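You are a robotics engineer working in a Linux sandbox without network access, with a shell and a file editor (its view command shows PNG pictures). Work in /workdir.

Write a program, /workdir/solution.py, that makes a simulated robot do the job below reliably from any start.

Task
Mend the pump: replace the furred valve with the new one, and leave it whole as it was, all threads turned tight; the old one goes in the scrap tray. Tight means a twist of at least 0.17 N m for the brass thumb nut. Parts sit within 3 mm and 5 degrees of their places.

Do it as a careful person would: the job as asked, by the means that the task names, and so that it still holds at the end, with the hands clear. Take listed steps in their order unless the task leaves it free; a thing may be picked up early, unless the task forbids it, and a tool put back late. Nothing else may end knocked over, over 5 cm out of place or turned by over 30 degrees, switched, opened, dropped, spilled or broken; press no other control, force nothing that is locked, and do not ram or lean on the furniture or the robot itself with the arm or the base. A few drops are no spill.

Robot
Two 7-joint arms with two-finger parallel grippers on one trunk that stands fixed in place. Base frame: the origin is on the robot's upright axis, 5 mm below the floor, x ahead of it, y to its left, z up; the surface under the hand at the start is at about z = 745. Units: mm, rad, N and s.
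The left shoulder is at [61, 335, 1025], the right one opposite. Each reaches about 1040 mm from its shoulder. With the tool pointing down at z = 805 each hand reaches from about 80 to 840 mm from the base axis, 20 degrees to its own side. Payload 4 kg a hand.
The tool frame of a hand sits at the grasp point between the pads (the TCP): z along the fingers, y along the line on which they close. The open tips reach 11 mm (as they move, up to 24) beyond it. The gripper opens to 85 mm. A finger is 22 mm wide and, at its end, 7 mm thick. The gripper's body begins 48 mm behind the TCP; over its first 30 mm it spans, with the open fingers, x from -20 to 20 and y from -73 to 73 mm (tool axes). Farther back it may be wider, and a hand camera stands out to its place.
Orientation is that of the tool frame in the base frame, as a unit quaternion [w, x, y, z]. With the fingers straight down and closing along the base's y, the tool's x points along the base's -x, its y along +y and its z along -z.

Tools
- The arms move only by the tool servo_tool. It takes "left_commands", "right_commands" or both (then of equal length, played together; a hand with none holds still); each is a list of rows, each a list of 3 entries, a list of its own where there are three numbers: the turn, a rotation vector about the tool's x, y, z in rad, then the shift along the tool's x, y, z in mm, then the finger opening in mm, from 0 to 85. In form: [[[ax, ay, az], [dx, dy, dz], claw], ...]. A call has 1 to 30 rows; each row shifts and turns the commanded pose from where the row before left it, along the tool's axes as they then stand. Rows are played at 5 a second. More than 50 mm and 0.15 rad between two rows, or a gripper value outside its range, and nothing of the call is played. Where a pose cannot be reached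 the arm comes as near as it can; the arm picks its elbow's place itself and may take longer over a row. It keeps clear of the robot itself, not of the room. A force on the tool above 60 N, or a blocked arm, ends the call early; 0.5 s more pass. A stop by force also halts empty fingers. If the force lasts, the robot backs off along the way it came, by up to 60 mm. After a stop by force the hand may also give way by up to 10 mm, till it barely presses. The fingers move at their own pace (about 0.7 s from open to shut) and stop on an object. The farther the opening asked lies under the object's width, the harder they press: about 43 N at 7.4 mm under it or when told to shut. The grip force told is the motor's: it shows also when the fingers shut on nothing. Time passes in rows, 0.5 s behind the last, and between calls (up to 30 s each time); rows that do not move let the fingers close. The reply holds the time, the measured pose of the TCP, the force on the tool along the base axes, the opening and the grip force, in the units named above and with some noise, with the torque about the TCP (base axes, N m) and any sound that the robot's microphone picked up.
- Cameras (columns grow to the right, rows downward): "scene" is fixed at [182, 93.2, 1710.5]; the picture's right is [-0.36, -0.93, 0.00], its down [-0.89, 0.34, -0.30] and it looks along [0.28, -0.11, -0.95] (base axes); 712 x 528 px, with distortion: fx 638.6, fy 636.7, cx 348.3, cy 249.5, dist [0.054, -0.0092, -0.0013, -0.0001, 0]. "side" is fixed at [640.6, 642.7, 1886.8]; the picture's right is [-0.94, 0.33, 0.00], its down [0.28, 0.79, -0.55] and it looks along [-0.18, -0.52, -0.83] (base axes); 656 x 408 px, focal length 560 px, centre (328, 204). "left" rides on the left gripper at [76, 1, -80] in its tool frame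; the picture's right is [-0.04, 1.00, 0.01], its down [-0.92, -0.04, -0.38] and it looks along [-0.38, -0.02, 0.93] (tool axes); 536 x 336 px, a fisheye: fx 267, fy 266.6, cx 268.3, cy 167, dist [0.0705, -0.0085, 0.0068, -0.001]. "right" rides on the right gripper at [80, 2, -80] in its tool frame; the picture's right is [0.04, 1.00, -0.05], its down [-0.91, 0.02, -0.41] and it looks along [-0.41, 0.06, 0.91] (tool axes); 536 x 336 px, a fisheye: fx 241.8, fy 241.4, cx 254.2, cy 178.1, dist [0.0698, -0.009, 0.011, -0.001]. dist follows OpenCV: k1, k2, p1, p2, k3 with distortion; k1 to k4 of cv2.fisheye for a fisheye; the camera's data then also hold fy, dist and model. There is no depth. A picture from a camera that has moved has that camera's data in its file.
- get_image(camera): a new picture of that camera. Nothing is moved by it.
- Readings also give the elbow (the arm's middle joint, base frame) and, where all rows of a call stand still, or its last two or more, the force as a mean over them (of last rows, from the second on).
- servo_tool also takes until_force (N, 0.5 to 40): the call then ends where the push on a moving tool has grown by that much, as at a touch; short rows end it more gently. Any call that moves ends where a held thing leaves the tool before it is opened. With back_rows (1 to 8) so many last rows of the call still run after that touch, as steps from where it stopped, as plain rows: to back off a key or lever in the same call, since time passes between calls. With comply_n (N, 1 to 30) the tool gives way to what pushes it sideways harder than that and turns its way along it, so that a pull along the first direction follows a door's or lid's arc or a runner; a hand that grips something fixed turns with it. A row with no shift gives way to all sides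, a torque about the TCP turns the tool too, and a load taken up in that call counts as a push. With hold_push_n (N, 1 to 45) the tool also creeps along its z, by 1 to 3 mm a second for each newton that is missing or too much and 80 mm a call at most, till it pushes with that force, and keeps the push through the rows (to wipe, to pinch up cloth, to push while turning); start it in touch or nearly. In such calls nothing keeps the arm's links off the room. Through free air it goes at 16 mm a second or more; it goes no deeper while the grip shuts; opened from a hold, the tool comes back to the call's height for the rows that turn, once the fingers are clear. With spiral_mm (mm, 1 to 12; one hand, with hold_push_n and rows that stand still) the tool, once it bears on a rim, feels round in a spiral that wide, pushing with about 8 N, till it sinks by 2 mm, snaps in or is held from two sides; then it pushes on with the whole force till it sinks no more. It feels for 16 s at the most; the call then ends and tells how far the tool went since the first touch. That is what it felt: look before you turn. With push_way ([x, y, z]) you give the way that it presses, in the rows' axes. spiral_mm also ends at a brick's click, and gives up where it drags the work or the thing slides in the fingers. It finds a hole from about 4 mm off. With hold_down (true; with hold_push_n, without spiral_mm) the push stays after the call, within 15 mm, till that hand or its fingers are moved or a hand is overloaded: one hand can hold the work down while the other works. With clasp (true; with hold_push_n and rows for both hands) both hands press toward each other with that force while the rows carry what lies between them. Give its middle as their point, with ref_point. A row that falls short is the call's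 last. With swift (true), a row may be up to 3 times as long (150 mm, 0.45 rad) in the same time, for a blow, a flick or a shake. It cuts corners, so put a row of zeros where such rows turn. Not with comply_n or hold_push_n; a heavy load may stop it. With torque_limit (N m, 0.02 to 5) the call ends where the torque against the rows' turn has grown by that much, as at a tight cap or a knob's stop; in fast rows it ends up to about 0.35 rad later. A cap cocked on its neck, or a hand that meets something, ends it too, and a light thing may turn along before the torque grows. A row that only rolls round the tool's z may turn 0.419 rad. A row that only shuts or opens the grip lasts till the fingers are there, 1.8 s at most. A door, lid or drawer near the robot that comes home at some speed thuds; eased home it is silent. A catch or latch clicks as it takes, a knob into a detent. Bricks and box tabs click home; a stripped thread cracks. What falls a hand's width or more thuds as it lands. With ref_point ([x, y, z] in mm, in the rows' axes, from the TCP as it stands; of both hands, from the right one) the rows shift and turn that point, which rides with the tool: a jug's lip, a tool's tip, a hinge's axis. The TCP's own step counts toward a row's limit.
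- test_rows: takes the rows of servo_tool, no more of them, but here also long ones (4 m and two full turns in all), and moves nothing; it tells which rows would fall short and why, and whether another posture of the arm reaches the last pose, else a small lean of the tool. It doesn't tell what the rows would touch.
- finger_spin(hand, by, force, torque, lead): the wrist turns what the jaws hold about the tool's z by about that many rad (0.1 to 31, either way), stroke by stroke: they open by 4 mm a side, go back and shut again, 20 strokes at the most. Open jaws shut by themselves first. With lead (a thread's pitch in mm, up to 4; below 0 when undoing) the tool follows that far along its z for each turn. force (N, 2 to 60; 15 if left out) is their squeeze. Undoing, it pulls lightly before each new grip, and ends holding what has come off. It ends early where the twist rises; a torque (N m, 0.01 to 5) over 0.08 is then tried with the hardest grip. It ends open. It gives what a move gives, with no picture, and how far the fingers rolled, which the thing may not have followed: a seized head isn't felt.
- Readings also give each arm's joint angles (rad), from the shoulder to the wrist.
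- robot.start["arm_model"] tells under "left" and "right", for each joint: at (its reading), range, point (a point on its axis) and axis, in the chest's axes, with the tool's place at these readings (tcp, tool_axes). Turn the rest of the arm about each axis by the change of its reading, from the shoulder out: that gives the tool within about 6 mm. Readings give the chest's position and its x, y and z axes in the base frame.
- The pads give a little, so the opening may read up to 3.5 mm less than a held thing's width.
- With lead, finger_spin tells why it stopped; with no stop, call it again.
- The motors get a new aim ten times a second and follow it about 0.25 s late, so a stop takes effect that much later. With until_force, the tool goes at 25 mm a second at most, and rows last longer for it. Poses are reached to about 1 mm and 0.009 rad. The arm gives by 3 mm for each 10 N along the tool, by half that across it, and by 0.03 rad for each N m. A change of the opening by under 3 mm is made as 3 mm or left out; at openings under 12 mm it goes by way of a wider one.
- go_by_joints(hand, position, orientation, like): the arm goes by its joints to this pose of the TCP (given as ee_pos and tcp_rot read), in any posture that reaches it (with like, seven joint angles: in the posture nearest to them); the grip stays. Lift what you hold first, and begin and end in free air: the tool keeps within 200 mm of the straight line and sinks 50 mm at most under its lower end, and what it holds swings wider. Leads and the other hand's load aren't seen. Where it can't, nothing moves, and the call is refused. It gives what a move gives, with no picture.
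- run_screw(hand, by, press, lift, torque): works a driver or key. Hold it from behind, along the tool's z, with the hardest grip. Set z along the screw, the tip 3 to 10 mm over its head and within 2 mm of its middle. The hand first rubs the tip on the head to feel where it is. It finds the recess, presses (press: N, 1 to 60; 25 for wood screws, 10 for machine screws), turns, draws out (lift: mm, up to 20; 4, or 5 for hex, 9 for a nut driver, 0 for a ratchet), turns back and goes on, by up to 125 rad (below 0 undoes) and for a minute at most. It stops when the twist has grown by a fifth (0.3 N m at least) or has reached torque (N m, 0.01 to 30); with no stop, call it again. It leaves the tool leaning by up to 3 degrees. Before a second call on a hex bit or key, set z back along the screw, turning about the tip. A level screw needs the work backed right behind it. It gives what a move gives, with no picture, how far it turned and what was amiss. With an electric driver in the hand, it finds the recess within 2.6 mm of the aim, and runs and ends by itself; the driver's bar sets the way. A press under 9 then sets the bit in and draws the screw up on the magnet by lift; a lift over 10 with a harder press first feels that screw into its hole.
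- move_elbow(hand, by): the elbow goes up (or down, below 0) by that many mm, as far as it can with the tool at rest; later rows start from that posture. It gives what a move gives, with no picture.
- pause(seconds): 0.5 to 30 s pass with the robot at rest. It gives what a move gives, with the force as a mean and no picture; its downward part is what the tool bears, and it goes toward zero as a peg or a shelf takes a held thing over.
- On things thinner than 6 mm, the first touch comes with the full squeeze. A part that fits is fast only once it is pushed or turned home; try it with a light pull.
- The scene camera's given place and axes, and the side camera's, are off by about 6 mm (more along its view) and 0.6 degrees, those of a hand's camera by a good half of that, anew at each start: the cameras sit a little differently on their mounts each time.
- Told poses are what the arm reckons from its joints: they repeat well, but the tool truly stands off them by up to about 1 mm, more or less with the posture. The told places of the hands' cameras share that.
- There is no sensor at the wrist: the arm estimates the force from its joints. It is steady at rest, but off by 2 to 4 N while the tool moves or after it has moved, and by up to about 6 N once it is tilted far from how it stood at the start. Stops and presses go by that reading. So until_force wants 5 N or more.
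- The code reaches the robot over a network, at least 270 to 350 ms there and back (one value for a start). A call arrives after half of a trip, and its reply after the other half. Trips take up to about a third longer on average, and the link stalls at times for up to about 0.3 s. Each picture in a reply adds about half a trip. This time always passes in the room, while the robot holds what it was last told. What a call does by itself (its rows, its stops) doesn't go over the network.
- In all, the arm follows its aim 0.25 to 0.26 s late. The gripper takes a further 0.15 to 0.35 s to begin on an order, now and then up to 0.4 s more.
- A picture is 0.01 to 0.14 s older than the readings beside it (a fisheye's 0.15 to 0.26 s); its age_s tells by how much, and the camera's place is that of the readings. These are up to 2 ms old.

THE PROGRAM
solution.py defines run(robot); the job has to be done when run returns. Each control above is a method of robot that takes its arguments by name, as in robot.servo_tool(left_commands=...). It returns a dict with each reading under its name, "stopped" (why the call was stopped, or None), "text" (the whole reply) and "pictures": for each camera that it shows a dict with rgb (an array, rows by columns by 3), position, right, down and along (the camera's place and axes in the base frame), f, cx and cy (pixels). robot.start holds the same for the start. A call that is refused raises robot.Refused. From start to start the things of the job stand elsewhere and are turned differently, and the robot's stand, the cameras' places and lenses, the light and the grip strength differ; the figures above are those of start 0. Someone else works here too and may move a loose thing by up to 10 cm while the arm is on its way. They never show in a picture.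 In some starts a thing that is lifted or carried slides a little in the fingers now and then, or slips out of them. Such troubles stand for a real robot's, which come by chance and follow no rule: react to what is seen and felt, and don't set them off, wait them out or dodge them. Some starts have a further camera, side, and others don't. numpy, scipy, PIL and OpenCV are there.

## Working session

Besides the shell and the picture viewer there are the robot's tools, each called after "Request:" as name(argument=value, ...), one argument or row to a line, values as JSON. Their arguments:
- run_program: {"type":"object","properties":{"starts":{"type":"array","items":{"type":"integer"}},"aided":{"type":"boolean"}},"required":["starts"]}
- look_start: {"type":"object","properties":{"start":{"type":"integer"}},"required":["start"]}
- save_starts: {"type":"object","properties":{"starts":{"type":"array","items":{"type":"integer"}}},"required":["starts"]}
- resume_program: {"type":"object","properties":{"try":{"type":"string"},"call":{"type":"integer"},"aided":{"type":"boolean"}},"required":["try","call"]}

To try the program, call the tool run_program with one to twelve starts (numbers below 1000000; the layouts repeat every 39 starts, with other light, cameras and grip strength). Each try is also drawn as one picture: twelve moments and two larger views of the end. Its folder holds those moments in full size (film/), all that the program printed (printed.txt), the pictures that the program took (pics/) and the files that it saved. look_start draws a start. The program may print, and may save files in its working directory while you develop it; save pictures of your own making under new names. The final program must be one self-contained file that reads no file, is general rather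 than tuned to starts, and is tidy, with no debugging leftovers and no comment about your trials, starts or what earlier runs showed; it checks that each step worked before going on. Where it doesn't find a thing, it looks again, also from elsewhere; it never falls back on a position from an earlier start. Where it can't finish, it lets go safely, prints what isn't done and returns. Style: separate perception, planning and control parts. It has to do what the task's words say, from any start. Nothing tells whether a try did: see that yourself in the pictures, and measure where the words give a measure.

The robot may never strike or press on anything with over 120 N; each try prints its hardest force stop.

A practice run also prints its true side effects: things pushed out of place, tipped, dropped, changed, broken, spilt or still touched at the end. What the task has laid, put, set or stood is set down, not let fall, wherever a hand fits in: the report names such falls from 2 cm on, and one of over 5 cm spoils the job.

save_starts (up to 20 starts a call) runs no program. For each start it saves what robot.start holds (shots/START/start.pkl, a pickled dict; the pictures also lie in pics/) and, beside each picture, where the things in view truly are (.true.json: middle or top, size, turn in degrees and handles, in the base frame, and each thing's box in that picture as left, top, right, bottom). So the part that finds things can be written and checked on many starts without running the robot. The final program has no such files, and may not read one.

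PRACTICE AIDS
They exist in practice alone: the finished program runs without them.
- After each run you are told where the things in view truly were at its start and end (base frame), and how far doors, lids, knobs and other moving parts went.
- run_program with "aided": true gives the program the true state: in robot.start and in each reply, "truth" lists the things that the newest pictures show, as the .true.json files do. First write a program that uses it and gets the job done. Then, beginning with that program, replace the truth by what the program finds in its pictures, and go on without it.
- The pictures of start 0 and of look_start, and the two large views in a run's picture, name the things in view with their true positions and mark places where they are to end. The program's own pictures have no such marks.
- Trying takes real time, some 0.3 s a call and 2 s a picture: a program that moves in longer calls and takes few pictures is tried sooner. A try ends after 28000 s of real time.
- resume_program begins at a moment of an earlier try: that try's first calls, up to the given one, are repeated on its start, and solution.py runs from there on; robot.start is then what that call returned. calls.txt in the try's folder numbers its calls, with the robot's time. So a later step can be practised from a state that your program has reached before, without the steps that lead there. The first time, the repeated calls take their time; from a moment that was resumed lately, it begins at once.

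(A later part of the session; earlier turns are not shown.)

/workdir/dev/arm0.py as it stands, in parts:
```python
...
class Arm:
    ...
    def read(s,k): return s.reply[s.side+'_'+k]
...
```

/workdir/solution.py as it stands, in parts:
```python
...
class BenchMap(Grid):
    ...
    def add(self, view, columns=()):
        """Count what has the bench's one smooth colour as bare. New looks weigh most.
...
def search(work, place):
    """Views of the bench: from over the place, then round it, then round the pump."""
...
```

```bash
cd /workdir && sed -n 1500,1910p solution.py
```

```text
def fetch(work, part, destination, yaw_there=None):
    """Get a loose part squarely into a hand that reaches its destination.

    `yaw_there` is the yaw that the part is to have there, if that matters.
    """
    def dislike(yaw):
        reach = work.hand.reach
        middle = reach.middle_yaw(destination)
        if yaw_there is None:
            return 3 * abs(middle + YAW_RANGE - yaw)
        turn = yaw_there - part.pose.yaw
        end = reach.least_turn(destination, yaw + turn, part.shape.symmetry, yaw)
        return 5 * abs(end - yaw) + 1000 * max(0, abs(end - middle) - YAW_RANGE)

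    for _ in range(4):
        work.use(work.hand_for(grip_point(part.shape, part.pose.foot, 0), destination))
        locate(work, part)
        tip = grip_point(part.shape, part.pose.foot, 0)
        fitter = work.hand_for(destination, tip)
        yaw, tilt = work.surroundings(part).stance_to_grip(work.hand.reach, part, dislike)
        if tilt or fitter.reach.shortfall(tip) > 5 or work.is_perched(part):
            put_aside(work, part, fitter)
        elif fitter is work.hand:
            part.spot = at_height(part.pose.foot, work.pump.foot[2])
            return pick_up(work, part, yaw, tilt)
    raise Trouble(f'the {part.shape.name} cannot be gripped squarely')


def check_hold(hand):
    """See how the held part sits in the fingers now, and allow for a small slide or turn."""
    hold, shape = hand.hold, hand.hold.part.shape
    guess = Pose(hand.tip - hold.height * UP, hand.yaw + hold.turn)
    rays = measure_marks(hand.look(), shape, guess.foot, guess.yaw, 5 + 0.1 * shape.radius)
    pose = fit_pose(rays, shape, guess, (1, 4), pinned=hand.axes[:, 0])[0] if rays else None
    if not pose or apart(pose.foot, guess.foot) > 3 or pose.tilt > math.radians(6):
        raise Trouble(f'the {shape.name} has shifted in the fingers')
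    sunk = guess.foot[2] - pose.foot[2]
    if not -3.5 < sunk < 6:
        raise Trouble(f'the {shape.name} has slid in the fingers')
    if sunk > 1.5:
        hold.height += sunk
    if abs(pose.yaw - guess.yaw) > math.radians(1.5):
        hold.turn = pose.yaw - hand.yaw


def take_hold(work, part, yaw):
    """Grip a part that sits in the pump."""
    hand, shape, foot = work.hand, part.shape, part.pose.foot
    hand.travel(foot + (shape.height + 6) * UP, yaw, opening=shape.grip_width + GRIP_PLAY)
    if hand.approach(foot + shape.grip_height * UP):
        hand.move(Leg(rise=1.5))
    if not hand.grip(part):
        part.note_fall(foot)
        raise Trouble(f'the {shape.name} is not in its place')


def extract(work, part, height):
    """Lift the head or a valve out of the pump."""
    hand, pump = work.hand, work.pump
    part.pose = Pose(pump.on_axis(height), part.pose.yaw)
    middle = hand.reach.middle_yaw(pump.foot)
    take_hold(work, part, min(
        middle + wrap(part.pose.yaw + around(12) - middle),
        key=lambda yaw: 10 * marks_hidden(part.shape, part.pose.yaw - yaw) + (yaw - middle) ** 2))
    if hand.approach(hand.goal + 26 * UP, force=20):
        raise Trouble(f'the {part.shape.name} does not come out')
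    part.fitted = False


def insert(work, height, drop, force):
    """Lower the held valve or head into the pump, in line with it, and press it home."""
    hand, pump, hold = work.hand, work.pump, work.hand.hold
    part, symmetry, foot = hold.part, hold.part.shape.symmetry, pump.on_axis(height)
    turn = hold.turn
    hand.travel(foot + (hold.height + drop + 9) * UP,
                hand.reach.least_turn(foot, pump.yaw - turn, symmetry, hand.goal_yaw))
    check_hold(hand)
    if hold.turn != turn:
        hand.move(Leg(yaw=hand.goal_yaw + turn - hold.turn))
    if hand.feel(foot[2] + hold.height, 3, force) > 2.5:
        raise Trouble(f'the {part.shape.name} did not go home')
    part.pose, part.fitted, part.fallen, part.spot = Pose(foot, pump.yaw), True, False, None
    hand.release()


def slide_tray(work, shift, turn):
    """Lead the tray over the bench, with one wall held loosely between the fingers."""
    hand = work.hand
    surroundings = Surroundings(work.bench, work.pump.columns(work.head.fitted) + work.blocked)
    (tip, yaw), (end, end_yaw) = surroundings.stances_to_slide_tray(
        hand.reach, work.tray, shift, turn)
    hand.travel(tip + TRAY_HEIGHT * UP, yaw, opening=WALL_OPENING)
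    if hand.approach(tip):
        work.note_obstacle(tip, WALL_OPENING)
        raise Trouble('the fingers missed the wall of the scrap tray')
    hand.move(Leg(opening=WALL_OPENING / 4))
    if hand.move(Leg(to=end, yaw=end_yaw, pace=4, roll=0.03), until_force=2 * TOUCH_FORCE):
        hand.adopt_pose()
    hand.release()


# ---------------------------------------------------------------------------
# Control: threads
# ---------------------------------------------------------------------------

STROKE = math.radians(300)      # a whole number of the nut's flats
LEAD = THREAD_PITCH * STROKE / TAU
MOST_STROKES = math.ceil(2.2 * (THREAD_START - PLATE_HEIGHT) / LEAD)
TIGHT_TORQUE = 0.22             # N m; leaves a margin over the 0.17 asked for
STOP_TORQUE = 0.3


def thread_holds(hand):
    """Pull lightly at the gripped nut; tell whether its thread holds it back."""
    before = hand.tip[2]
    hand.move(Leg(to=at_height(hand.goal, before + 5)), Leg(), bound=True)
    return hand.tip[2] < before + 2.5


def grip_anew(work, index, twist):
    """Let go of the nut on its thread, and take it again with the wrist turned back."""
    hand, hold = work.hand, work.hand.hold
    shape, foot = hold.part.shape, hold.part.pose.foot
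    tip = at_height(work.pump.studs[index], foot[2] + shape.grip_height)
    relaxed = at_height(hand.goal, foot[2] + hold.height)
    hold.height = shape.grip_height
    hand.move(Leg(to=relaxed), Leg(opening=shape.grip_width + GRIP_PLAY), Leg(to=tip, tilt=0.0),
              Leg(yaw=hand.reach.middle_yaw(tip) + twist, roll=0.4), Leg(opening=SHUT), bound=True)


def unscrew(work, index):
    """Undo the gripped nut stroke by stroke, till it comes off its stud."""
    hand, nut = work.hand, work.nuts[index]
    for _ in range(MOST_STROKES):
        hand.move(Leg(rise=LEAD, yaw=hand.goal_yaw + STROKE, roll=0.4), bound=True)
        if not thread_holds(hand) and not hand.approach(hand.goal + 12 * UP, force=10):
            nut.fitted, hand.hold.turn = False, 0.0
            return
        nut.pose.foot[2] = min(nut.pose.foot[2] + LEAD, work.pump.level(THREAD_START))
        grip_anew(work, index, -STROKE / 2)
    raise Trouble('a thumb nut does not come off')


def take_hold_of_nut(work, index, twist):
    nut = work.nuts[index]
    nut.pose.foot = at_height(work.pump.studs[index], nut.pose.foot[2])
    take_hold(work, nut, work.hand.reach.middle_yaw(nut.pose.foot) + twist)


def start_thread(work, index):
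    """Set the held nut on its stud and turn it till the thread has it."""
    hand, hold, nut = work.hand, work.hand.hold, work.nuts[index]
    foot = work.pump.on_stud(index, THREAD_START)
    hand.travel(foot + (hold.height + 10) * UP, hand.reach.middle_yaw(foot) + STROKE / 2)
    check_hold(hand)
    too_high = hand.feel(foot[2] + hold.height, 3)
    if not -3.5 < too_high < 4.5:
        raise Trouble('the thumb nut does not sit on its stud')
    hand.move(Leg(rise=-1), Leg(rise=-THREAD_PITCH, yaw=hand.goal_yaw - STROKE, roll=0.3),
              bound=True)
    if not thread_holds(hand):
        raise Trouble('the thumb nut has not caught its thread')
    nut.pose, nut.fitted, nut.fallen, nut.spot = Pose(foot - LEAD * UP, 0.0), True, False, None


def firm_twist(work, index):
    """Turn the nut on slowly till it stops the hand; tell the twist that it then bears."""
    hand = work.hand
    grip_anew(work, index, STROKE / 6)
    if not hand.move(Leg(yaw=hand.goal_yaw - 1.0, roll=0.04), bound=True, torque_limit=STOP_TORQUE):
        return 0.0
    hand.move(Leg(yaw=hand.goal_yaw - 0.08, roll=0.04), bound=True)
    loaded = hand.reading('torque')[2]
    hand.move(Leg(opening=hand.width + GRIP_PLAY), bound=True)
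    return loaded - hand.reading('torque')[2]


def comes_tight(work, index):
    """The torque reading wanders, so the nut has to bear the twist in two of three goes."""
    twists = [firm_twist(work, index)]
    while twists[-1] and len(twists) < 3:
        twists.append(firm_twist(work, index))
    return sum(twist >= TIGHT_TORQUE for twist in twists) >= 2


def tighten(work, index):
    """Run the gripped nut down till it bears, then turn it tight slowly."""
    hand, foot = work.hand, work.nuts[index].pose.foot
    for _ in range(MOST_STROKES):
        grip_anew(work, index, STROKE / 2)
        sink = np.clip(foot[2] - work.pump.level(PLATE_HEIGHT), 0, LEAD)
        foot[2] -= sink
        if hand.move(Leg(rise=-sink, yaw=hand.goal_yaw - STROKE, roll=0.3), bound=True,
                     torque_limit=0.85 * STOP_TORQUE) and comes_tight(work, index):
            return
    raise Trouble('a thumb nut does not come tight')


# ---------------------------------------------------------------------------
# The job. Each step can be begun again after a mishap.
# ---------------------------------------------------------------------------

ATTEMPTS = 10


def find_supplies(work):
    """Make sure of valve, tray and room for the head before anything is taken apart."""
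    if not work.new_valve.pose.score:
        locate(work, work.new_valve)
    if not work.tray.score:
        locate_tray(work)
    work.tray_home = work.tray
    work.head.spot = work.parking_spot(work.head, work.hand)


def retrieve(work, part):
    """Find a part that has fallen, and take it away from where it is a hindrance."""
    if part.fallen:
        locate(work, part)
        head = work.head
        if work.is_perched(part) or (
                head.fitted and apart(part.pose.foot, head.spot) < head.shape.radius + 30):
            put_aside(work, part, work.hand)


def remove_nut(work, index):
    nut = work.nuts[index]
    if nut.fitted:
        work.use(work.hand_for(work.pump.studs[index]))
        choose_spot(work, nut)
        take_hold_of_nut(work, index, -STROKE / 2)
        unscrew(work, index)
        park(work)
    retrieve(work, nut)


def remove_head(work):
    if work.head.fitted:
        work.use(work.hand_for(work.pump.on_axis(KNOB_HEIGHT)))
        choose_spot(work, work.head)
        extract(work, work.head, BODY_HEIGHT)
        park(work)
    retrieve(work, work.head)


def lies_in_tray(work, part):
    work.use(work.hand_for(work.tray.foot))
    locate(work, part)
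    locate_tray(work)
    offset = (part.pose.foot - work.tray.foot) @ rotation(work.tray.yaw * UP)
    return np.all(abs(offset[:2]) < np.flip(TRAY_SIZE) / 2 - 0.7 * part.shape.radius)


def lay_in_tray(work):
    locate_tray(work)
    if not set_down(work, at_height(work.tray.foot, work.pump.foot[2] + TRAY_FLOOR)):
        raise Trouble('something is in the way in the scrap tray')


def remove_old_valve(work):
    """Take the valve to the tray, or to where the other hand can if the tray is too far."""
    valve, tray = work.old_valve, work.tray.foot
    if valve.fitted:
        hand = work.use(work.hand_for(work.pump.on_axis(KNOB_HEIGHT), tray))
        if hand.reach.shortfall(tray) > 25:
            choose_spot(work, valve, work.hand_for(tray))
            extract(work, valve, SEAT_HEIGHT)
            park(work)
        else:
            extract(work, valve, SEAT_HEIGHT)
            lay_in_tray(work)
    retrieve(work, valve)


def scrap_old_valve(work):
    valve = work.old_valve
    if valve.fallen or not lies_in_tray(work, valve):
        fetch(work, valve, work.tray.foot)
        lay_in_tray(work)
        if not lies_in_tray(work, valve):
            raise Trouble('the furred valve is not in the tray')


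def fit_new_valve(work):
    valve, top = work.new_valve, work.pump.on_axis(KNOB_HEIGHT)
    if valve.fitted:
        extract(work, valve, SEAT_HEIGHT)
    else:
        fetch(work, valve, top, work.pump.yaw)
    insert(work, SEAT_HEIGHT, BODY_HEIGHT - SEAT_HEIGHT, 12)
    seat = valve.pose
    pose = measure(work, valve.shape, seat, work.hand.reach.nearest_yaw(top, work.hand.goal_yaw))
    valve.pose = pose or seat
    if (not pose or apart(pose.foot, seat.foot) > 2.8 or pose.foot[2] > seat.foot[2] + 4
            or pose.tilt > math.radians(6) or abs(pose.yaw - seat.yaw) > math.radians(3.5)):
        raise Trouble('the new valve does not sit right')


def fit_head(work):
    if work.head.fitted:
        extract(work, work.head, BODY_HEIGHT)
    else:
        fetch(work, work.head, work.pump.on_axis(KNOB_HEIGHT), work.pump.yaw)
    insert(work, BODY_HEIGHT, STUD_HEIGHT - BODY_HEIGHT, 8)
    knob = work.pump.on_axis(KNOB_HEIGHT)
    if abs(work.hand.touch_top(knob, 3) - knob[2]) > 2:
        raise Trouble('the pump head does not sit right')


def fit_nut(work, index):
    nut = work.nuts[index]
    if nut.fitted:
        take_hold_of_nut(work, index, STROKE / 2)
    else:
        fetch(work, nut, work.pump.studs[index])
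        start_thread(work, index)
    tighten(work, index)
    work.hand.release()
    top = work.pump.on_stud(index, PLATE_HEIGHT + NUT.height)
    too_high = work.hand.touch_top(top + 3 * UP, 6) - top[2]
    nut.pose.foot[2] = work.pump.level(PLATE_HEIGHT) + too_high
    if too_high > 1.8:
        take_hold_of_nut(work, index, -STROKE / 2)
        unscrew(work, index)
        raise Trouble('a thumb nut jammed before it was down')


def put_tray_right(work):
    """Slide the tray back to where it stood, if it has been knocked away."""
    work.use(work.hand_for(work.tray.foot, work.tray_home.foot))
    locate_tray(work)
    shift = at_height(work.tray_home.foot - work.tray.foot, 0)
    turn = wrap(work.tray_home.yaw - work.tray.yaw, math.pi)
    if np.linalg.norm(shift) > 30 or abs(turn) > math.radians(18):
        slide_tray(work, shift, turn)
        raise Trouble('the scrap tray was out of place')


@dataclass
class Step:
    name: str
    action: Callable
    vital: bool = True      # whether the steps after it depend on it


STEPS = (
    Step('find and measure the pump', measure_pump),
    Step('measure the pump with the other arm', show_other_hand),
    Step('find the new valve and the scrap tray', find_supplies),
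    *(Step(f'take off thumb nut {i + 1}', partial(remove_nut, index=i)) for i in range(len(LUGS))),
    Step('take off the pump head', remove_head),
    Step('take out the furred valve', remove_old_valve),
    Step('get the furred valve into the scrap tray', scrap_old_valve, vital=False),
    Step('fit the new valve', fit_new_valve),
    Step('fit the pump head', fit_head),
    *(Step(f'screw on thumb nut {i + 1}', partial(fit_nut, index=i), vital=False)
      for i in range(len(LUGS))),
    Step('see that the scrap tray is in its place', put_tray_right, vital=False),
    Step('see that the furred valve is still in the tray', scrap_old_valve),
)


def free_hand(work):
    """Leave what the hand holds where it is safe."""
    hold = work.hand.hold
    if hold and hold.part.fitted:
        work.hand.release()
    elif hold:
        park(work)


def let_go(work):
    """As a last resort, lower the held part onto whatever is under it."""
    work.hand.approach(at_height(work.hand.goal, work.pump.foot[2]))
    work.hand.release()


def withdraw(work):
    work.hand.rest()


def attempt(work, *actions):
    """Do the actions, beginning again after a mishap; tell whether they got done."""
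    for _ in range(ATTEMPTS):
        try:
            for action in actions:
                action(work)
            return True
        except Trouble as trouble:
            print(f'Setback: {trouble}.')
        except work.robot.Refused as refusal:
            print(f'Setback: {refusal}.')
            work.hand.adopt_pose()
    return False


def run(robot):
    work, undone = Work(robot), []
    for step in STEPS:
        if any(earlier.vital for earlier in undone) or not attempt(work, free_hand, step.action):
            undone.append(step)
    if not attempt(work, free_hand):
        attempt(work, let_go)
    if not attempt(work, withdraw):
        undone.append(Step('take the hands clear', withdraw))
    if undone:
        print('Not done: ' + '; '.join(step.name for step in undone) + '.')
    else:
        print('The pump is mended.')
```

Request:
run_program(
  starts=[31231,31232,31234,31235,31236,31237,31238,31200,31203,31207,31209,31213],
)

```text
start 31231: the program ran to its end; ended at 1144 s after 378 calls; force stops 0; side effects: none; picture: runs/042_start31231/film.png
truly, at the start (base frame, mm): valve middle [457.0, 195.0, 743.0], turned 70.0 degrees; pump head middle [431.0, 27.0, 842.0], turned -86.0 degrees; brass thumb nut middle [468.0, 30.0, 841.0], turned -169.0 degrees; brass thumb nut middle [390.0, 61.0, 841.0], turned -86.0 degrees; brass thumb nut middle [396.0, -12.0, 841.0], turned -86.0 degrees; pump scrap top [425.0, -143.0, 736.0], turned -85.0 degrees; spacer tube middle [404.0, -253.0, 778.0], turned -91.0 degrees; spacer tube middle [404.0, -300.0, 778.0], turned -91.0 degrees; spacer tube middle [403.0, -347.0, 778.0], turned -91.0 degrees; scrap tray middle [425.0, -143.0, 744.0], turned -85.0 degrees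; spacer holder middle [404.0, -300.0, 744.0], turned -91.0 degrees; vent dome middle [551.0, -279.0, 751.0], turned -87.0 degrees; sealing washer middle [288.0, -328.0, 736.0], turned -48.0 degrees; sealing washer middle [329.0, -370.0, 736.0], turned -121.0 degrees
truly, at the end (base frame, mm): valve middle [422.0, 27.0, 826.0], turned 94.0 degrees; pump head middle [431.0, 27.0, 842.0], turned -86.0 degrees; brass thumb nut middle [468.0, 30.0, 841.0], turned -8.0 degrees; brass thumb nut middle [390.0, 61.0, 841.0], turned 11.0 degrees; brass thumb nut middle [396.0, -12.0, 841.0], turned 2.0 degrees; furred valve middle [426.0, -142.0, 747.0], turned -86.0 degrees; pump scrap top [425.0, -143.0, 736.0], turned -85.0 degrees; thumb nut middle [382.0, -567.0, 740.0], turned -114.0 degrees; vent base middle [523.0, -519.0, 781.0], turned -122.0 degrees; sealing washer middle [312.0, -489.0, 736.0], turned -72.0 degrees; spacer tube middle [403.0, -347.0, 778.0], turned -91.0 degrees; fan wheel middle [461.0, -794.0, 743.0], turned -86.0 degrees; spacer tube middle [404.0, -300.0, 778.0], turned -91.0 degrees; sealing washer middle [329.0, -370.0, 736.0], turned -121.0 degrees; white plug middle [655.0, 461.0, 739.0], turned -86.0 degrees; fly screen middle [628.0, -794.0, 768.0], turned -63.0 degrees
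The pump is mended.

start 31232: the program ran to its end; ended at 1149 s after 390 calls; force stops 0; side effects: none; picture: runs/042_start31232/film.png
truly, at the start (base frame, mm): valve middle [596.0, 24.0, 751.0], turned 28.0 degrees; pump head middle [487.0, 45.0, 855.0], turned -76.0 degrees; brass thumb nut middle [525.0, 54.0, 854.0], turned 85.0 degrees; brass thumb nut middle [439.0, 73.0, 854.0], turned -76.0 degrees; brass thumb nut middle [458.0, -3.0, 854.0], turned -76.0 degrees; pump scrap top [458.0, -98.0, 743.0], turned 70.0 degrees; spacer tube middle [527.0, -244.0, 787.0], turned -95.0 degrees; spacer tube middle [523.0, -294.0, 787.0], turned -95.0 degrees; spacer tube middle [518.0, -344.0, 787.0], turned -95.0 degrees; spacer holder middle [523.0, -294.0, 752.0], turned -95.0 degrees; sealing washer middle [399.0, -319.0, 743.0], turned -30.0 degrees; scrap tray middle [458.0, -98.0, 751.0], turned 70.0 degrees; vent dome middle [655.0, -305.0, 758.0], turned -5.0 degrees; sealing washer middle [424.0, -421.0, 743.0], turned -67.0 degrees; sealing washer middle [512.0, -442.0, 743.0], turned -84.0 degrees
truly, at the end (base frame, mm): valve middle [478.0, 42.0, 839.0], turned 44.0 degrees; pump head middle [487.0, 45.0, 855.0], turned -76.0 degrees; brass thumb nut middle [525.0, 54.0, 854.0], turned -39.0 degrees; brass thumb nut middle [439.0, 73.0, 854.0], turned 66.0 degrees; brass thumb nut middle [458.0, -3.0, 854.0], turned 63.0 degrees; furred valve middle [463.0, -99.0, 755.0], turned -76.0 degrees; pump scrap top [458.0, -98.0, 743.0], turned 70.0 degrees; thumb nut middle [472.0, -578.0, 746.0], turned -87.0 degrees; sealing washer middle [424.0, -421.0, 743.0], turned -67.0 degrees; sealing washer middle [512.0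, -442.0, 743.0], turned -84.0 degrees; spacer tube middle [518.0, -344.0, 787.0], turned -95.0 degrees; vent base middle [636.0, -528.0, 787.0], turned -98.0 degrees; white plug middle [634.0, 510.0, 745.0], turned -76.0 degrees; spacer tube middle [523.0, -294.0, 787.0], turned -95.0 degrees; red plug middle [651.0, 442.0, 745.0], turned -76.0 degrees; sealing washer middle [399.0, -319.0, 743.0], turned -30.0 degrees
The pump is mended.

start 31234: the program ran to its end; ended at 1250 s after 460 calls; force stops 0; side effects: none; picture: runs/042_start31234/film.png
truly, at the start (base frame, mm): valve middle [383.0, 11.0, 744.0], turned 170.0 degrees; pump head middle [460.0, -144.0, 844.0], turned -99.0 degrees; brass thumb nut middle [498.0, -150.0, 844.0], turned -8.0 degrees; brass thumb nut middle [428.0, -101.0, 843.0], turned -99.0 degrees; brass thumb nut middle [417.0, -174.0, 844.0], turned 173.0 degrees; pump scrap top [585.0, -120.0, 736.0], turned -109.0 degrees; spacer tube middle [400.0, -446.0, 778.0], turned -127.0 degrees; spacer tube middle [372.0, -484.0, 778.0], turned -127.0 degrees; spacer tube middle [344.0, -522.0, 778.0], turned -127.0 degrees; vent dome middle [529.0, -478.0, 751.0], turned -100.0 degrees; spacer holder middle [372.0, -484.0, 745.0], turned -127.0 degrees; sealing washer middle [278.0, -469.0, 737.0], turned -55.0 degrees; scrap tray middle [585.0, -120.0, 745.0], turned -109.0 degrees; leaflet middle [765.0, -181.0, 859.0], turned -96.0 degrees; sealing washer middle [305.0, -589.0, 737.0], turned -79.0 degrees
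truly, at the end (base frame, mm): valve middle [451.0, -142.0, 828.0], turned 141.0 degrees; pump head middle [460.0, -144.0, 844.0], turned -99.0 degrees; brass thumb nut middle [498.0, -150.0, 843.0], turned 176.0 degrees; brass thumb nut middle [428.0, -101.0, 843.0], turned -58.0 degrees; brass thumb nut middle [417.0, -174.0, 843.0], turned 24.0 degrees; furred valve middle [584.0, -122.0, 748.0], turned -99.0 degrees; pump scrap top [585.0, -120.0, 736.0], turned -109.0 degrees; spacer tube middle [344.0, -522.0, 778.0], turned -127.0 degrees; spacer tube middle [372.0, -484.0, 778.0], turned -127.0 degrees; spacer tube middle [400.0, -446.0, 778.0], turned -127.0 degrees; spacer holder middle [372.0, -484.0, 745.0], turned -127.0 degrees; vent dome middle [529.0, -478.0, 751.0], turned -100.0 degrees; sealing washer middle [305.0, -589.0, 737.0], turned -79.0 degrees; vent base middle [428.0, -723.0, 781.0], turned -132.0 degrees; sealing washer middle [243.0, -580.0, 737.0], turned -133.0 degrees; sealing washer middle [278.0, -469.0, 737.0], turned -55.0 degrees
Setback: the thumb nut slipped out of the fingers.
Setback: the thumb nut lay upside down.
Setback: the thumb nut slipped out of the fingers.
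Setback: the thumb nut lay upside down.
The pump is mended.

start 31235: the program ran to its end; ended at 1216 s after 399 calls; force stops 0; side effects: none; picture: runs/042_start31235/film.png
truly, at the start (base frame, mm): valve middle [486.0, 137.0, 746.0], turned -95.0 degrees; pump head middle [398.0, 9.0, 844.0], turned -90.0 degrees; brass thumb nut middle [435.0, 8.0, 844.0], turned 172.0 degrees; brass thumb nut middle [360.0, 45.0, 843.0], turned -90.0 degrees; brass thumb nut middle [360.0, -27.0, 844.0], turned 137.0 degrees; pump scrap top [396.0, -144.0, 739.0], turned -80.0 degrees; scrap tray middle [396.0, -144.0, 747.0], turned -80.0 degrees; spacer tube middle [336.0, -308.0, 780.0], turned -103.0 degrees; spacer tube middle [326.0, -353.0, 780.0], turned -103.0 degrees; vent dome middle [517.0, -331.0, 756.0], turned -21.0 degrees; spacer tube middle [316.0, -398.0, 780.0], turned -103.0 degrees; leaflet middle [698.0, 15.0, 863.0], turned -84.0 degrees; spacer holder middle [326.0, -353.0, 747.0], turned -103.0 degrees; sealing washer middle [242.0, -338.0, 739.0], turned -42.0 degrees; red plug middle [657.0, 352.0, 741.0], turned -90.0 degrees
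truly, at the end (base frame, mm): valve middle [389.0, 9.0, 828.0], turned -91.0 degrees; pump head middle [398.0, 9.0, 844.0], turned -90.0 degrees; brass thumb nut middle [435.0, 8.0, 843.0], turned 129.0 degrees; brass thumb nut middle [360.0, 45.0, 843.0], turned 85.0 degrees; brass thumb nut middle [360.0, -27.0, 843.0], turned 84.0 degrees; furred valve middle [398.0, -144.0, 750.0], turned -90.0 degrees; pump scrap top [396.0, -144.0, 739.0], turned -80.0 degrees; vent base middle [472.0, -561.0, 784.0], turned -64.0 degrees; fly screen middle [473.0, -734.0, 772.0], turned -43.0 degrees; spacer tube middle [316.0, -398.0, 780.0], turned -103.0 degrees; sealing washer middle [296.0, -470.0, 739.0], turned -137.0 degrees; spacer tube middle [326.0, -353.0, 780.0], turned -103.0 degrees; thumb nut middle [220.0, -529.0, 742.0], turned -121.0 degrees; leaflet middle [736.0, -562.0, 863.0], turned -92.0 degrees; fan wheel middle [357.0, -812.0, 746.0], turned -90.0 degrees; spacer tube middle [336.0, -308.0, 780.0], turned -103.0 degrees
The pump is mended.

start 31236: the program ran to its end; ended at 1341 s after 418 calls; force stops 0; side effects: none; picture: runs/042_start31236/film.png
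truly, at the start (base frame, mm): valve middle [560.0, 128.0, 751.0], turned -127.0 degrees; pump head middle [665.0, -8.0, 854.0], turned -97.0 degrees; brass thumb nut middle [704.0, -13.0, 854.0], turned -159.0 degrees; brass thumb nut middle [630.0, 35.0, 854.0], turned -51.0 degrees; brass thumb nut middle [621.0, -41.0, 853.0], turned -97.0 degrees; pump scrap top [584.0, -113.0, 743.0], turned -144.0 degrees; spacer tube middle [553.0, -263.0, 787.0], turned -112.0 degrees; spacer tube middle [535.0, -309.0, 787.0], turned -112.0 degrees; spacer tube middle [516.0, -354.0, 787.0], turned -112.0 degrees; spacer holder middle [535.0, -309.0, 752.0], turned -112.0 degrees; sealing washer middle [465.0, -326.0, 744.0], turned -96.0 degrees; scrap tray middle [584.0, -113.0, 751.0], turned -144.0 degrees; sealing washer middle [454.0, -430.0, 744.0], turned -123.0 degrees; vent dome middle [701.0, -311.0, 760.0], turned -110.0 degrees; sealing washer middle [509.0, -506.0, 744.0], turned -136.0 degrees
truly, at the end (base frame, mm): valve middle [656.0, -7.0, 838.0], turned -157.0 degrees; pump head middle [665.0, -9.0, 854.0], turned -97.0 degrees; brass thumb nut middle [704.0, -13.0, 853.0], turned 58.0 degrees; brass thumb nut middle [630.0, 35.0, 853.0], turned 112.0 degrees; brass thumb nut middle [621.0, -41.0, 853.0], turned -43.0 degrees; furred valve middle [586.0, -112.0, 755.0], turned -127.0 degrees; pump scrap top [584.0, -113.0, 743.0], turned -144.0 degrees; thumb nut middle [465.0, -571.0, 747.0], turned -136.0 degrees; sealing washer middle [509.0, -506.0, 744.0], turned -136.0 degrees; sealing washer middle [454.0, -430.0, 744.0], turned -123.0 degrees; spacer tube middle [516.0, -354.0, 787.0], turned -112.0 degrees; vent base middle [648.0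, -597.0, 788.0], turned -138.0 degrees; spacer tube middle [535.0, -309.0, 787.0], turned -112.0 degrees; fan wheel middle [533.0, -819.0, 750.0], turned -97.0 degrees; sealing washer middle [465.0, -326.0, 744.0], turned -96.0 degrees; spacer holder middle [535.0, -309.0, 752.0], turned -112.0 degrees
The pump is mended.

start 31237: the program ran to its end; ended at 1103 s after 372 calls; force stops 0; side effects: none; picture: runs/042_start31237/film.png
truly, at the start (base frame, mm): valve middle [428.0, -78.0, 759.0], turned 35.0 degrees; pump head middle [494.0, 27.0, 864.0], turned -77.0 degrees; brass thumb nut middle [533.0, 36.0, 865.0], turned -71.0 degrees; brass thumb nut middle [447.0, 56.0, 864.0], turned 58.0 degrees; brass thumb nut middle [464.0, -20.0, 864.0], turned -12.0 degrees; pump scrap top [595.0, 34.0, 751.0], turned -168.0 degrees; spacer tube middle [489.0, -274.0, 793.0], turned -75.0 degrees; spacer tube middle [502.0, -320.0, 793.0], turned -75.0 degrees; spacer tube middle [514.0, -366.0, 793.0], turned -75.0 degrees; spacer holder middle [502.0, -320.0, 760.0], turned -75.0 degrees; scrap tray middle [595.0, 34.0, 759.0], turned -168.0 degrees; sealing washer middle [424.0, -378.0, 752.0], turned -82.0 degrees; vent dome middle [691.0, -280.0, 767.0], turned -58.0 degrees; sealing washer middle [417.0, -428.0, 752.0], turned -51.0 degrees
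truly, at the end (base frame, mm): valve middle [486.0, 25.0, 847.0], turned 43.0 degrees; pump head middle [495.0, 27.0, 864.0], turned -77.0 degrees; brass thumb nut middle [533.0, 36.0, 863.0], turned 126.0 degrees; brass thumb nut middle [447.0, 56.0, 863.0], turned -163.0 degrees; brass thumb nut middle [464.0, -20.0, 863.0], turned 106.0 degrees; furred valve middle [594.0, 34.0, 763.0], turned -67.0 degrees; pump scrap top [595.0, 34.0, 751.0], turned -168.0 degrees; thumb nut middle [528.0, -533.0, 755.0], turned -26.0 degrees; sealing washer middle [480.0, -462.0, 752.0], turned -36.0 degrees; sealing washer middle [417.0, -428.0, 752.0], turned -51.0 degrees; spacer tube middle [514.0, -366.0, 793.0], turned -75.0 degrees; sealing washer middle [424.0, -378.0, 752.0], turned -82.0 degrees; spacer tube middle [502.0, -320.0, 793.0], turned -75.0 degrees; white plug middle [653.0, 489.0, 754.0], turned -77.0 degrees; vent base middle [697.0, -536.0, 796.0], turned -101.0 degrees; spacer holder middle [502.0, -320.0, 760.0], turned -75.0 degrees
The pump is mended.

start 31238: the program ran to its end; ended at 1144 s after 403 calls; force stops 0; side effects: none; picture: runs/042_start31238/film.png
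truly, at the start (base frame, mm): valve middle [333.0, 75.0, 752.0], turned 161.0 degrees; pump head middle [455.0, 17.0, 853.0], turned -92.0 degrees; brass thumb nut middle [494.0, 16.0, 851.0], turned -92.0 degrees; brass thumb nut middle [418.0, 56.0, 851.0], turned -2.0 degrees; brass thumb nut middle [416.0, -19.0, 852.0], turned 149.0 degrees; pump scrap top [575.0, -14.0, 744.0], turned 75.0 degrees; spacer tube middle [370.0, -302.0, 792.0], turned -61.0 degrees; spacer tube middle [396.0, -349.0, 792.0], turned -61.0 degrees; spacer tube middle [422.0, -395.0, 792.0], turned -61.0 degrees; spacer holder middle [396.0, -349.0, 754.0], turned -61.0 degrees; vent dome middle [576.0, -318.0, 759.0], turned -84.0 degrees; sealing washer middle [322.0, -362.0, 744.0], turned -122.0 degrees; scrap tray middle [575.0, -14.0, 752.0], turned 75.0 degrees; sealing washer middle [281.0, -409.0, 744.0], turned -91.0 degrees
truly, at the end (base frame, mm): valve middle [447.0, 17.0, 836.0], turned 148.0 degrees; pump head middle [456.0, 17.0, 853.0], turned -92.0 degrees; brass thumb nut middle [494.0, 16.0, 851.0], turned 67.0 degrees; brass thumb nut middle [418.0, 56.0, 851.0], turned 149.0 degrees; brass thumb nut middle [416.0, -19.0, 851.0], turned -12.0 degrees; furred valve middle [575.0, -12.0, 755.0], turned -91.0 degrees; pump scrap top [575.0, -14.0, 744.0], turned 75.0 degrees; spacer tube middle [422.0, -395.0, 792.0], turned -61.0 degrees; vent base middle [512.0, -516.0, 789.0], turned -92.0 degrees; thumb nut middle [333.0, -516.0, 748.0], turned -37.0 degrees; spacer tube middle [396.0, -349.0, 792.0], turned -61.0 degrees; sealing washer middle [271.0, -498.0, 744.0], turned -50.0 degrees; fly screen middle [594.0, -738.0, 774.0], turned -62.0 degrees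; fan wheel middle [398.0, -803.0, 750.0], turned -92.0 degrees; sealing washer middle [281.0, -409.0, 744.0], turned -91.0 degrees; spacer tube middle [370.0, -302.0, 792.0], turned -61.0 degrees
The pump is mended.

start 31200: the program ran to its end; ended at 1252 s after 404 calls; force stops 0; side effects: none; picture: runs/042_start31200/film.png
truly, at the start (base frame, mm): valve middle [534.0, 131.0, 757.0], turned 55.0 degrees; pump head middle [454.0, 16.0, 859.0], turned -93.0 degrees; brass thumb nut middle [493.0, 14.0, 858.0], turned -93.0 degrees; brass thumb nut middle [417.0, 56.0, 858.0], turned -93.0 degrees; brass thumb nut middle [413.0, -20.0, 858.0], turned -93.0 degrees; pump scrap top [435.0, -149.0, 749.0], turned -77.0 degrees; spacer tube middle [341.0, -281.0, 793.0], turned -83.0 degrees; spacer tube middle [347.0, -330.0, 793.0], turned -83.0 degrees; scrap tray middle [435.0, -149.0, 757.0], turned -77.0 degrees; spacer tube middle [353.0, -379.0, 793.0], turned -83.0 degrees; spacer holder middle [347.0, -330.0, 758.0], turned -83.0 degrees; sealing washer middle [284.0, -320.0, 749.0], turned -80.0 degrees; vent dome middle [561.0, -373.0, 764.0], turned -111.0 degrees; sealing washer middle [350.0, -454.0, 749.0], turned -68.0 degrees
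truly, at the end (base frame, mm): valve middle [445.0, 16.0, 843.0], turned 27.0 degrees; pump head middle [455.0, 16.0, 859.0], turned -93.0 degrees; brass thumb nut middle [493.0, 14.0, 858.0], turned 124.0 degrees; brass thumb nut middle [417.0, 56.0, 858.0], turned 115.0 degrees; brass thumb nut middle [413.0, -20.0, 858.0], turned 109.0 degrees; furred valve middle [436.0, -149.0, 760.0], turned -93.0 degrees; pump scrap top [435.0, -149.0, 749.0], turned -77.0 degrees; vent base middle [484.0, -573.0, 794.0], turned -95.0 degrees; spacer tube middle [353.0, -379.0, 793.0], turned -83.0 degrees; sealing washer middle [350.0, -454.0, 749.0], turned -68.0 degrees; fly screen middle [497.0, -788.0, 782.0], turned -49.0 degrees; thumb nut middle [254.0, -518.0, 753.0], turned -44.0 degrees; spacer tube middle [347.0, -330.0, 793.0], turned -83.0 degrees; sealing washer middle [271.0, -434.0, 749.0], turned -59.0 degrees; fan wheel middle [381.0, -803.0, 755.0], turned -93.0 degrees; vent dome middle [561.0, -373.0, 764.0], turned -111.0 degrees
The pump is mended.

start 31203: the program ran to its end; ended at 1143 s after 400 calls; force stops 0; side effects: none; picture: runs/042_start31203/film.png
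truly, at the start (base frame, mm): valve middle [652.0, 82.0, 753.0], turned 160.0 degrees; pump head middle [553.0, 87.0, 854.0], turned -85.0 degrees; brass thumb nut middle [591.0, 91.0, 855.0], turned -137.0 degrees; brass thumb nut middle [510.0, 121.0, 854.0], turned 124.0 degrees; brass thumb nut middle [518.0, 46.0, 853.0], turned -85.0 degrees; pump scrap top [567.0, -60.0, 745.0], turned -93.0 degrees; spacer tube middle [511.0, -241.0, 790.0], turned -81.0 degrees; scrap tray middle [567.0, -60.0, 753.0], turned -93.0 degrees; spacer tube middle [519.0, -292.0, 790.0], turned -81.0 degrees; spacer tube middle [527.0, -342.0, 790.0], turned -81.0 degrees; spacer holder middle [519.0, -292.0, 754.0], turned -81.0 degrees; sealing washer middle [410.0, -318.0, 745.0], turned -96.0 degrees; sealing washer middle [444.0, -350.0, 745.0], turned -85.0 degrees; vent dome middle [685.0, -247.0, 761.0], turned -67.0 degrees
truly, at the end (base frame, mm): valve middle [544.0, 86.0, 838.0], turned 155.0 degrees; pump head middle [553.0, 87.0, 854.0], turned -85.0 degrees; brass thumb nut middle [591.0, 91.0, 853.0], turned -174.0 degrees; brass thumb nut middle [510.0, 121.0, 853.0], turned 68.0 degrees; brass thumb nut middle [518.0, 46.0, 853.0], turned 104.0 degrees; furred valve middle [569.0, -61.0, 756.0], turned -85.0 degrees; pump scrap top [567.0, -60.0, 745.0], turned -93.0 degrees; thumb nut middle [465.0, -521.0, 748.0], turned -93.0 degrees; sealing washer middle [489.0, -416.0, 745.0], turned -85.0 degrees; vent base middle [605.0, -507.0, 790.0], turned -31.0 degrees; spacer tube middle [527.0, -342.0, 790.0], turned -81.0 degrees; fan wheel middle [596.0, -733.0, 752.0], turned -85.0 degrees; sealing washer middle [444.0, -350.0, 745.0], turned -85.0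 degrees; spacer tube middle [519.0, -292.0, 790.0], turned -81.0 degrees; sealing washer middle [410.0, -318.0, 745.0], turned -96.0 degrees; spacer holder middle [519.0, -292.0, 754.0], turned -81.0 degrees
Setback: the fingers missed the new valve.
Setback: the pump head slipped out of the fingers.
The pump is mended.

start 31207: the program ran to its end; ended at 1270 s after 415 calls; force stops 0; side effects: none; picture: runs/042_start31207/film.png
truly, at the start (base frame, mm): valve middle [347.0, -7.0, 746.0], turned 179.0 degrees; pump head middle [483.0, -138.0, 846.0], turned -98.0 degrees; brass thumb nut middle [520.0, -143.0, 846.0], turned 122.0 degrees; brass thumb nut middle [451.0, -96.0, 847.0], turned -78.0 degrees; brass thumb nut middle [440.0, -169.0, 845.0], turned -98.0 degrees; pump scrap top [410.0, -286.0, 739.0], turned -62.0 degrees; spacer tube middle [347.0, -490.0, 786.0], turned -97.0 degrees; spacer tube middle [354.0, -437.0, 786.0], turned -97.0 degrees; spacer tube middle [341.0, -542.0, 786.0], turned -97.0 degrees; vent dome middle [506.0, -464.0, 757.0], turned -125.0 degrees; spacer holder middle [347.0, -490.0, 749.0], turned -97.0 degrees; scrap tray middle [410.0, -286.0, 747.0], turned -62.0 degrees; sealing washer middle [256.0, -481.0, 739.0], turned -111.0 degrees; sealing washer middle [306.0, -625.0, 739.0], turned -74.0 degrees; sealing washer middle [256.0, -547.0, 739.0], turned -76.0 degrees; vent base middle [467.0, -718.0, 784.0], turned -157.0 degrees
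truly, at the end (base frame, mm): valve middle [474.0, -136.0, 830.0], turned -159.0 degrees; pump head middle [483.0, -137.0, 846.0], turned -98.0 degrees; brass thumb nut middle [520.0, -143.0, 845.0], turned -73.0 degrees; brass thumb nut middle [451.0, -96.0, 845.0], turned 46.0 degrees; brass thumb nut middle [440.0, -169.0, 845.0], turned 9.0 degrees; furred valve middle [411.0, -286.0, 750.0], turned -95.0 degrees; pump scrap top [410.0, -286.0, 739.0], turned -62.0 degrees; spacer tube middle [341.0, -542.0, 786.0], turned -97.0 degrees; spacer tube middle [347.0, -490.0, 786.0], turned -97.0 degrees; spacer tube middle [354.0, -437.0, 786.0], turned -97.0 degrees; vent dome middle [506.0, -464.0, 757.0], turned -125.0 degrees; spacer holder middle [347.0, -490.0, 749.0], turned -97.0 degrees; vent base middle [467.0, -718.0, 784.0], turned -157.0 degrees; sealing washer middle [306.0, -625.0, 739.0], turned -74.0 degrees; sealing washer middle [256.0, -547.0, 739.0], turned -76.0 degrees; sealing washer middle [256.0, -481.0, 739.0], turned -111.0 degrees
Setback: the pump head is no longer where it was.
The pump is mended.

start 31209: the program ran to its end; ended at 1097 s after 370 calls; force stops 0; side effects: none; picture: runs/042_start31209/film.png
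truly, at the start (base frame, mm): valve middle [431.0, 86.0, 759.0], turned 110.0 degrees; pump head middle [520.0, -27.0, 863.0], turned -79.0 degrees; brass thumb nut middle [559.0, -20.0, 862.0], turned 90.0 degrees; brass thumb nut middle [474.0, 3.0, 862.0], turned -79.0 degrees; brass thumb nut middle [488.0, -73.0, 862.0], turned -79.0 degrees; pump scrap top [665.0, -41.0, 751.0], turned 135.0 degrees; spacer tube middle [526.0, -342.0, 795.0], turned -82.0 degrees; spacer tube middle [533.0, -392.0, 795.0], turned -82.0 degrees; spacer tube middle [540.0, -442.0, 795.0], turned -82.0 degrees; scrap tray middle [665.0, -41.0, 759.0], turned 135.0 degrees; sealing washer middle [456.0, -416.0, 751.0], turned -68.0 degrees; spacer holder middle [533.0, -392.0, 760.0], turned -82.0 degrees; sealing washer middle [417.0, -444.0, 751.0], turned -35.0 degrees
truly, at the end (base frame, mm): valve middle [511.0, -29.0, 846.0], turned 100.0 degrees; pump head middle [520.0, -27.0, 863.0], turned -79.0 degrees; brass thumb nut middle [559.0, -20.0, 862.0], turned -46.0 degrees; brass thumb nut middle [474.0, 3.0, 862.0], turned 35.0 degrees; brass thumb nut middle [488.0, -73.0, 862.0], turned 145.0 degrees; furred valve middle [667.0, -42.0, 763.0], turned -79.0 degrees; pump scrap top [665.0, -41.0, 751.0], turned 135.0 degrees; thumb nut middle [498.0, -585.0, 754.0], turned -42.0 degrees; spacer tube middle [540.0, -442.0, 795.0], turned -82.0 degrees; sealing washer middle [505.0, -501.0, 751.0], turned -104.0 degrees; sealing washer middle [417.0, -444.0, 751.0], turned -35.0 degrees; spacer tube middle [533.0, -392.0, 795.0], turned -82.0 degrees; sealing washer middle [456.0, -416.0, 751.0], turned -68.0 degrees; spacer tube middle [526.0, -342.0, 795.0],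 turned -82.0 degrees; spacer holder middle [533.0, -392.0, 760.0], turned -82.0 degrees; vent base middle [678.0, -540.0, 795.0], turned -35.0 degrees
The pump is mended.

start 31213: the program ran to its end; ended at 1105 s after 370 calls; force stops 0; side effects: none; picture: runs/042_start31213/film.png
truly, at the start (base frame, mm): valve middle [541.0, 30.0, 752.0], turned -27.0 degrees; pump head middle [665.0, -70.0, 857.0], turned -51.0 degrees; brass thumb nut middle [696.0, -45.0, 856.0], turned -51.0 degrees; brass thumb nut middle [609.0, -65.0, 856.0], turned -51.0 degrees; brass thumb nut middle [658.0, -126.0, 857.0], turned -85.0 degrees; pump scrap top [682.0, 91.0, 744.0], turned 46.0 degrees
truly, at the end (base frame, mm): valve middle [657.0, -76.0, 841.0], turned -52.0 degrees; pump head middle [664.0, -70.0, 857.0], turned -51.0 degrees; brass thumb nut middle [696.0, -45.0, 856.0], turned -36.0 degrees; brass thumb nut middle [609.0, -65.0, 856.0], turned -45.0 degrees; brass thumb nut middle [658.0, -126.0, 856.0], turned 26.0 degrees; furred valve middle [681.0, 92.0, 756.0], turned -51.0 degrees; pump scrap top [682.0, 91.0, 744.0], turned 46.0 degrees; white plug middle [606.0, 415.0, 747.0], turned -51.0 degrees; red plug middle [650.0, 360.0, 747.0], turned -51.0 degrees
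Setback: the thumb nut slipped out of the fingers.
Setback: the thumb nut slipped out of the fingers.
The pump is mended.
```

View /workdir/runs/042_start31234/film.png

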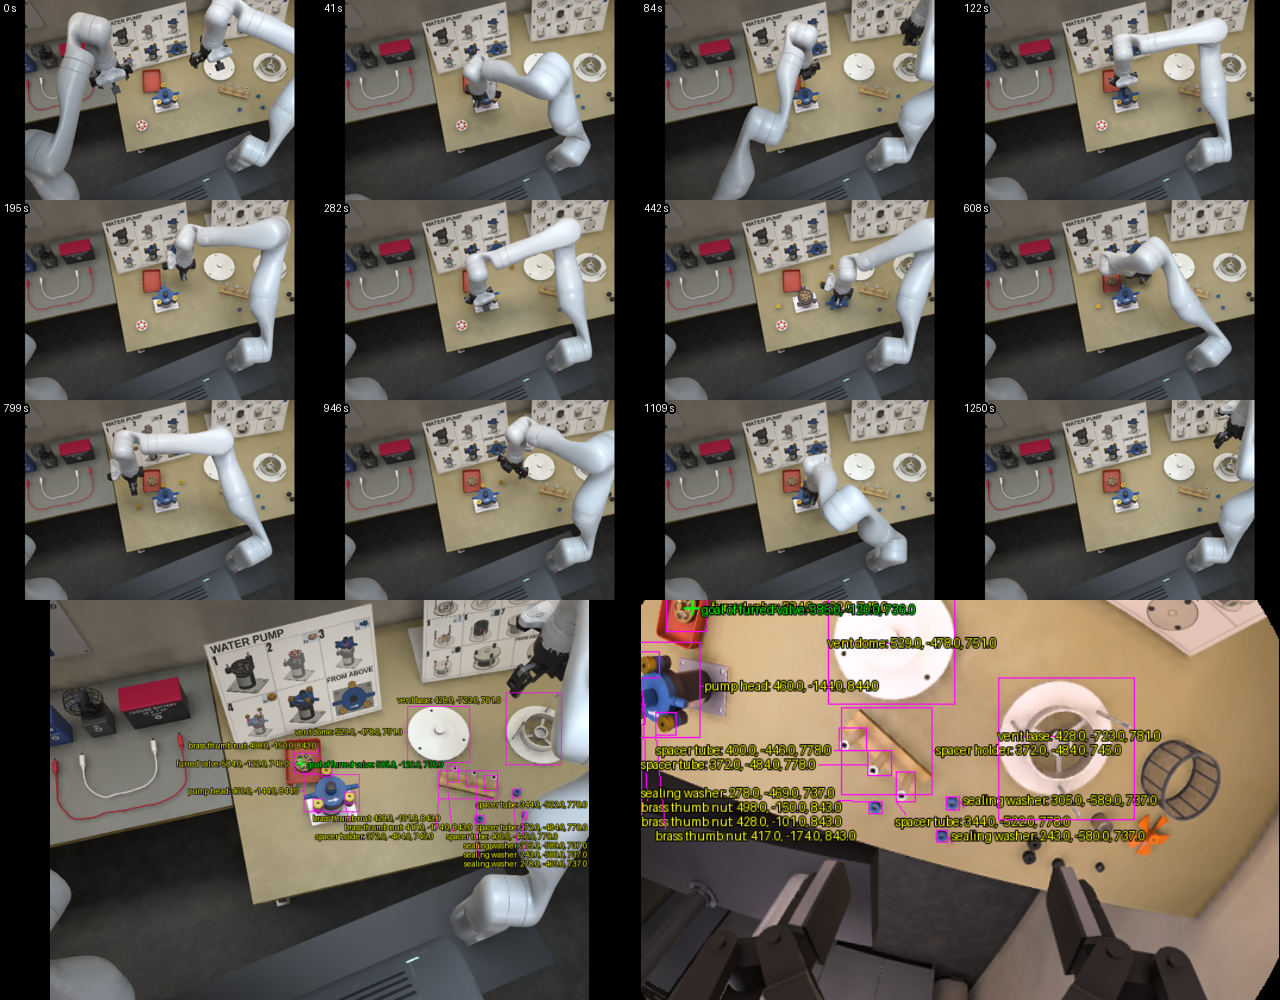

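```bash
cd /workdir && ls runs/042_start31234 && tail -25 runs/042_start31234/calls.txt | cut -c1-260 && python - <<'E'
import ast,re
src=open('solution.py').read()
t=ast.parse(src)
names=set()
for n in ast.walk(t):
    if isinstance(n,(ast.FunctionDef,ast.ClassDef)): names.add(n.name)
for n in t.body:
    if isinstance(n,ast.Assign):
        for x in ast.walk(n.targets[0]):
            if isinstance(x,ast.Name): names.add(x.id)
    if isinstance(n,(ast.Import,ast.ImportFrom)):
        for a in n.names: names.add(a.asname or a.name)
print('used once:',[n for n in names if len(re.findall(r'\b'+n+r'\b',src))<2])
print([l for l in src.splitlines() if re.search(r'\bopen\(|pickle|truth|imwrite|\.save\(',l)])
E
```

```text
calls.txt
film
film.png
pics
printed.txt
solution.py
436 1211.1 s servo_tool
437 1212.5 s servo_tool
438 1215.3 s servo_tool
439 1216.9 s servo_tool
440 1218.4 s servo_tool
441 1219.8 s servo_tool
442 1222.4 s servo_tool
443 1223.8 s servo_tool
444 1225.2 s servo_tool
445 1226.6 s servo_tool
446 1228.0 s servo_tool
447 1230.2 s servo_tool
448 1233.2 s servo_tool
449 1234.7 s servo_tool
450 1237.3 s servo_tool
451 1237.6 s get_image
452 1238.9 s servo_tool
453 1239.2 s get_image
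454 1242.0 s servo_tool
455 1242.3 s get_image
456 1243.9 s servo_tool
457 1244.2 s get_image
458 1245.6 s servo_tool
459 1245.9 s get_image
460 1250.1 s servo_tool
used once: ['run']
[]
```

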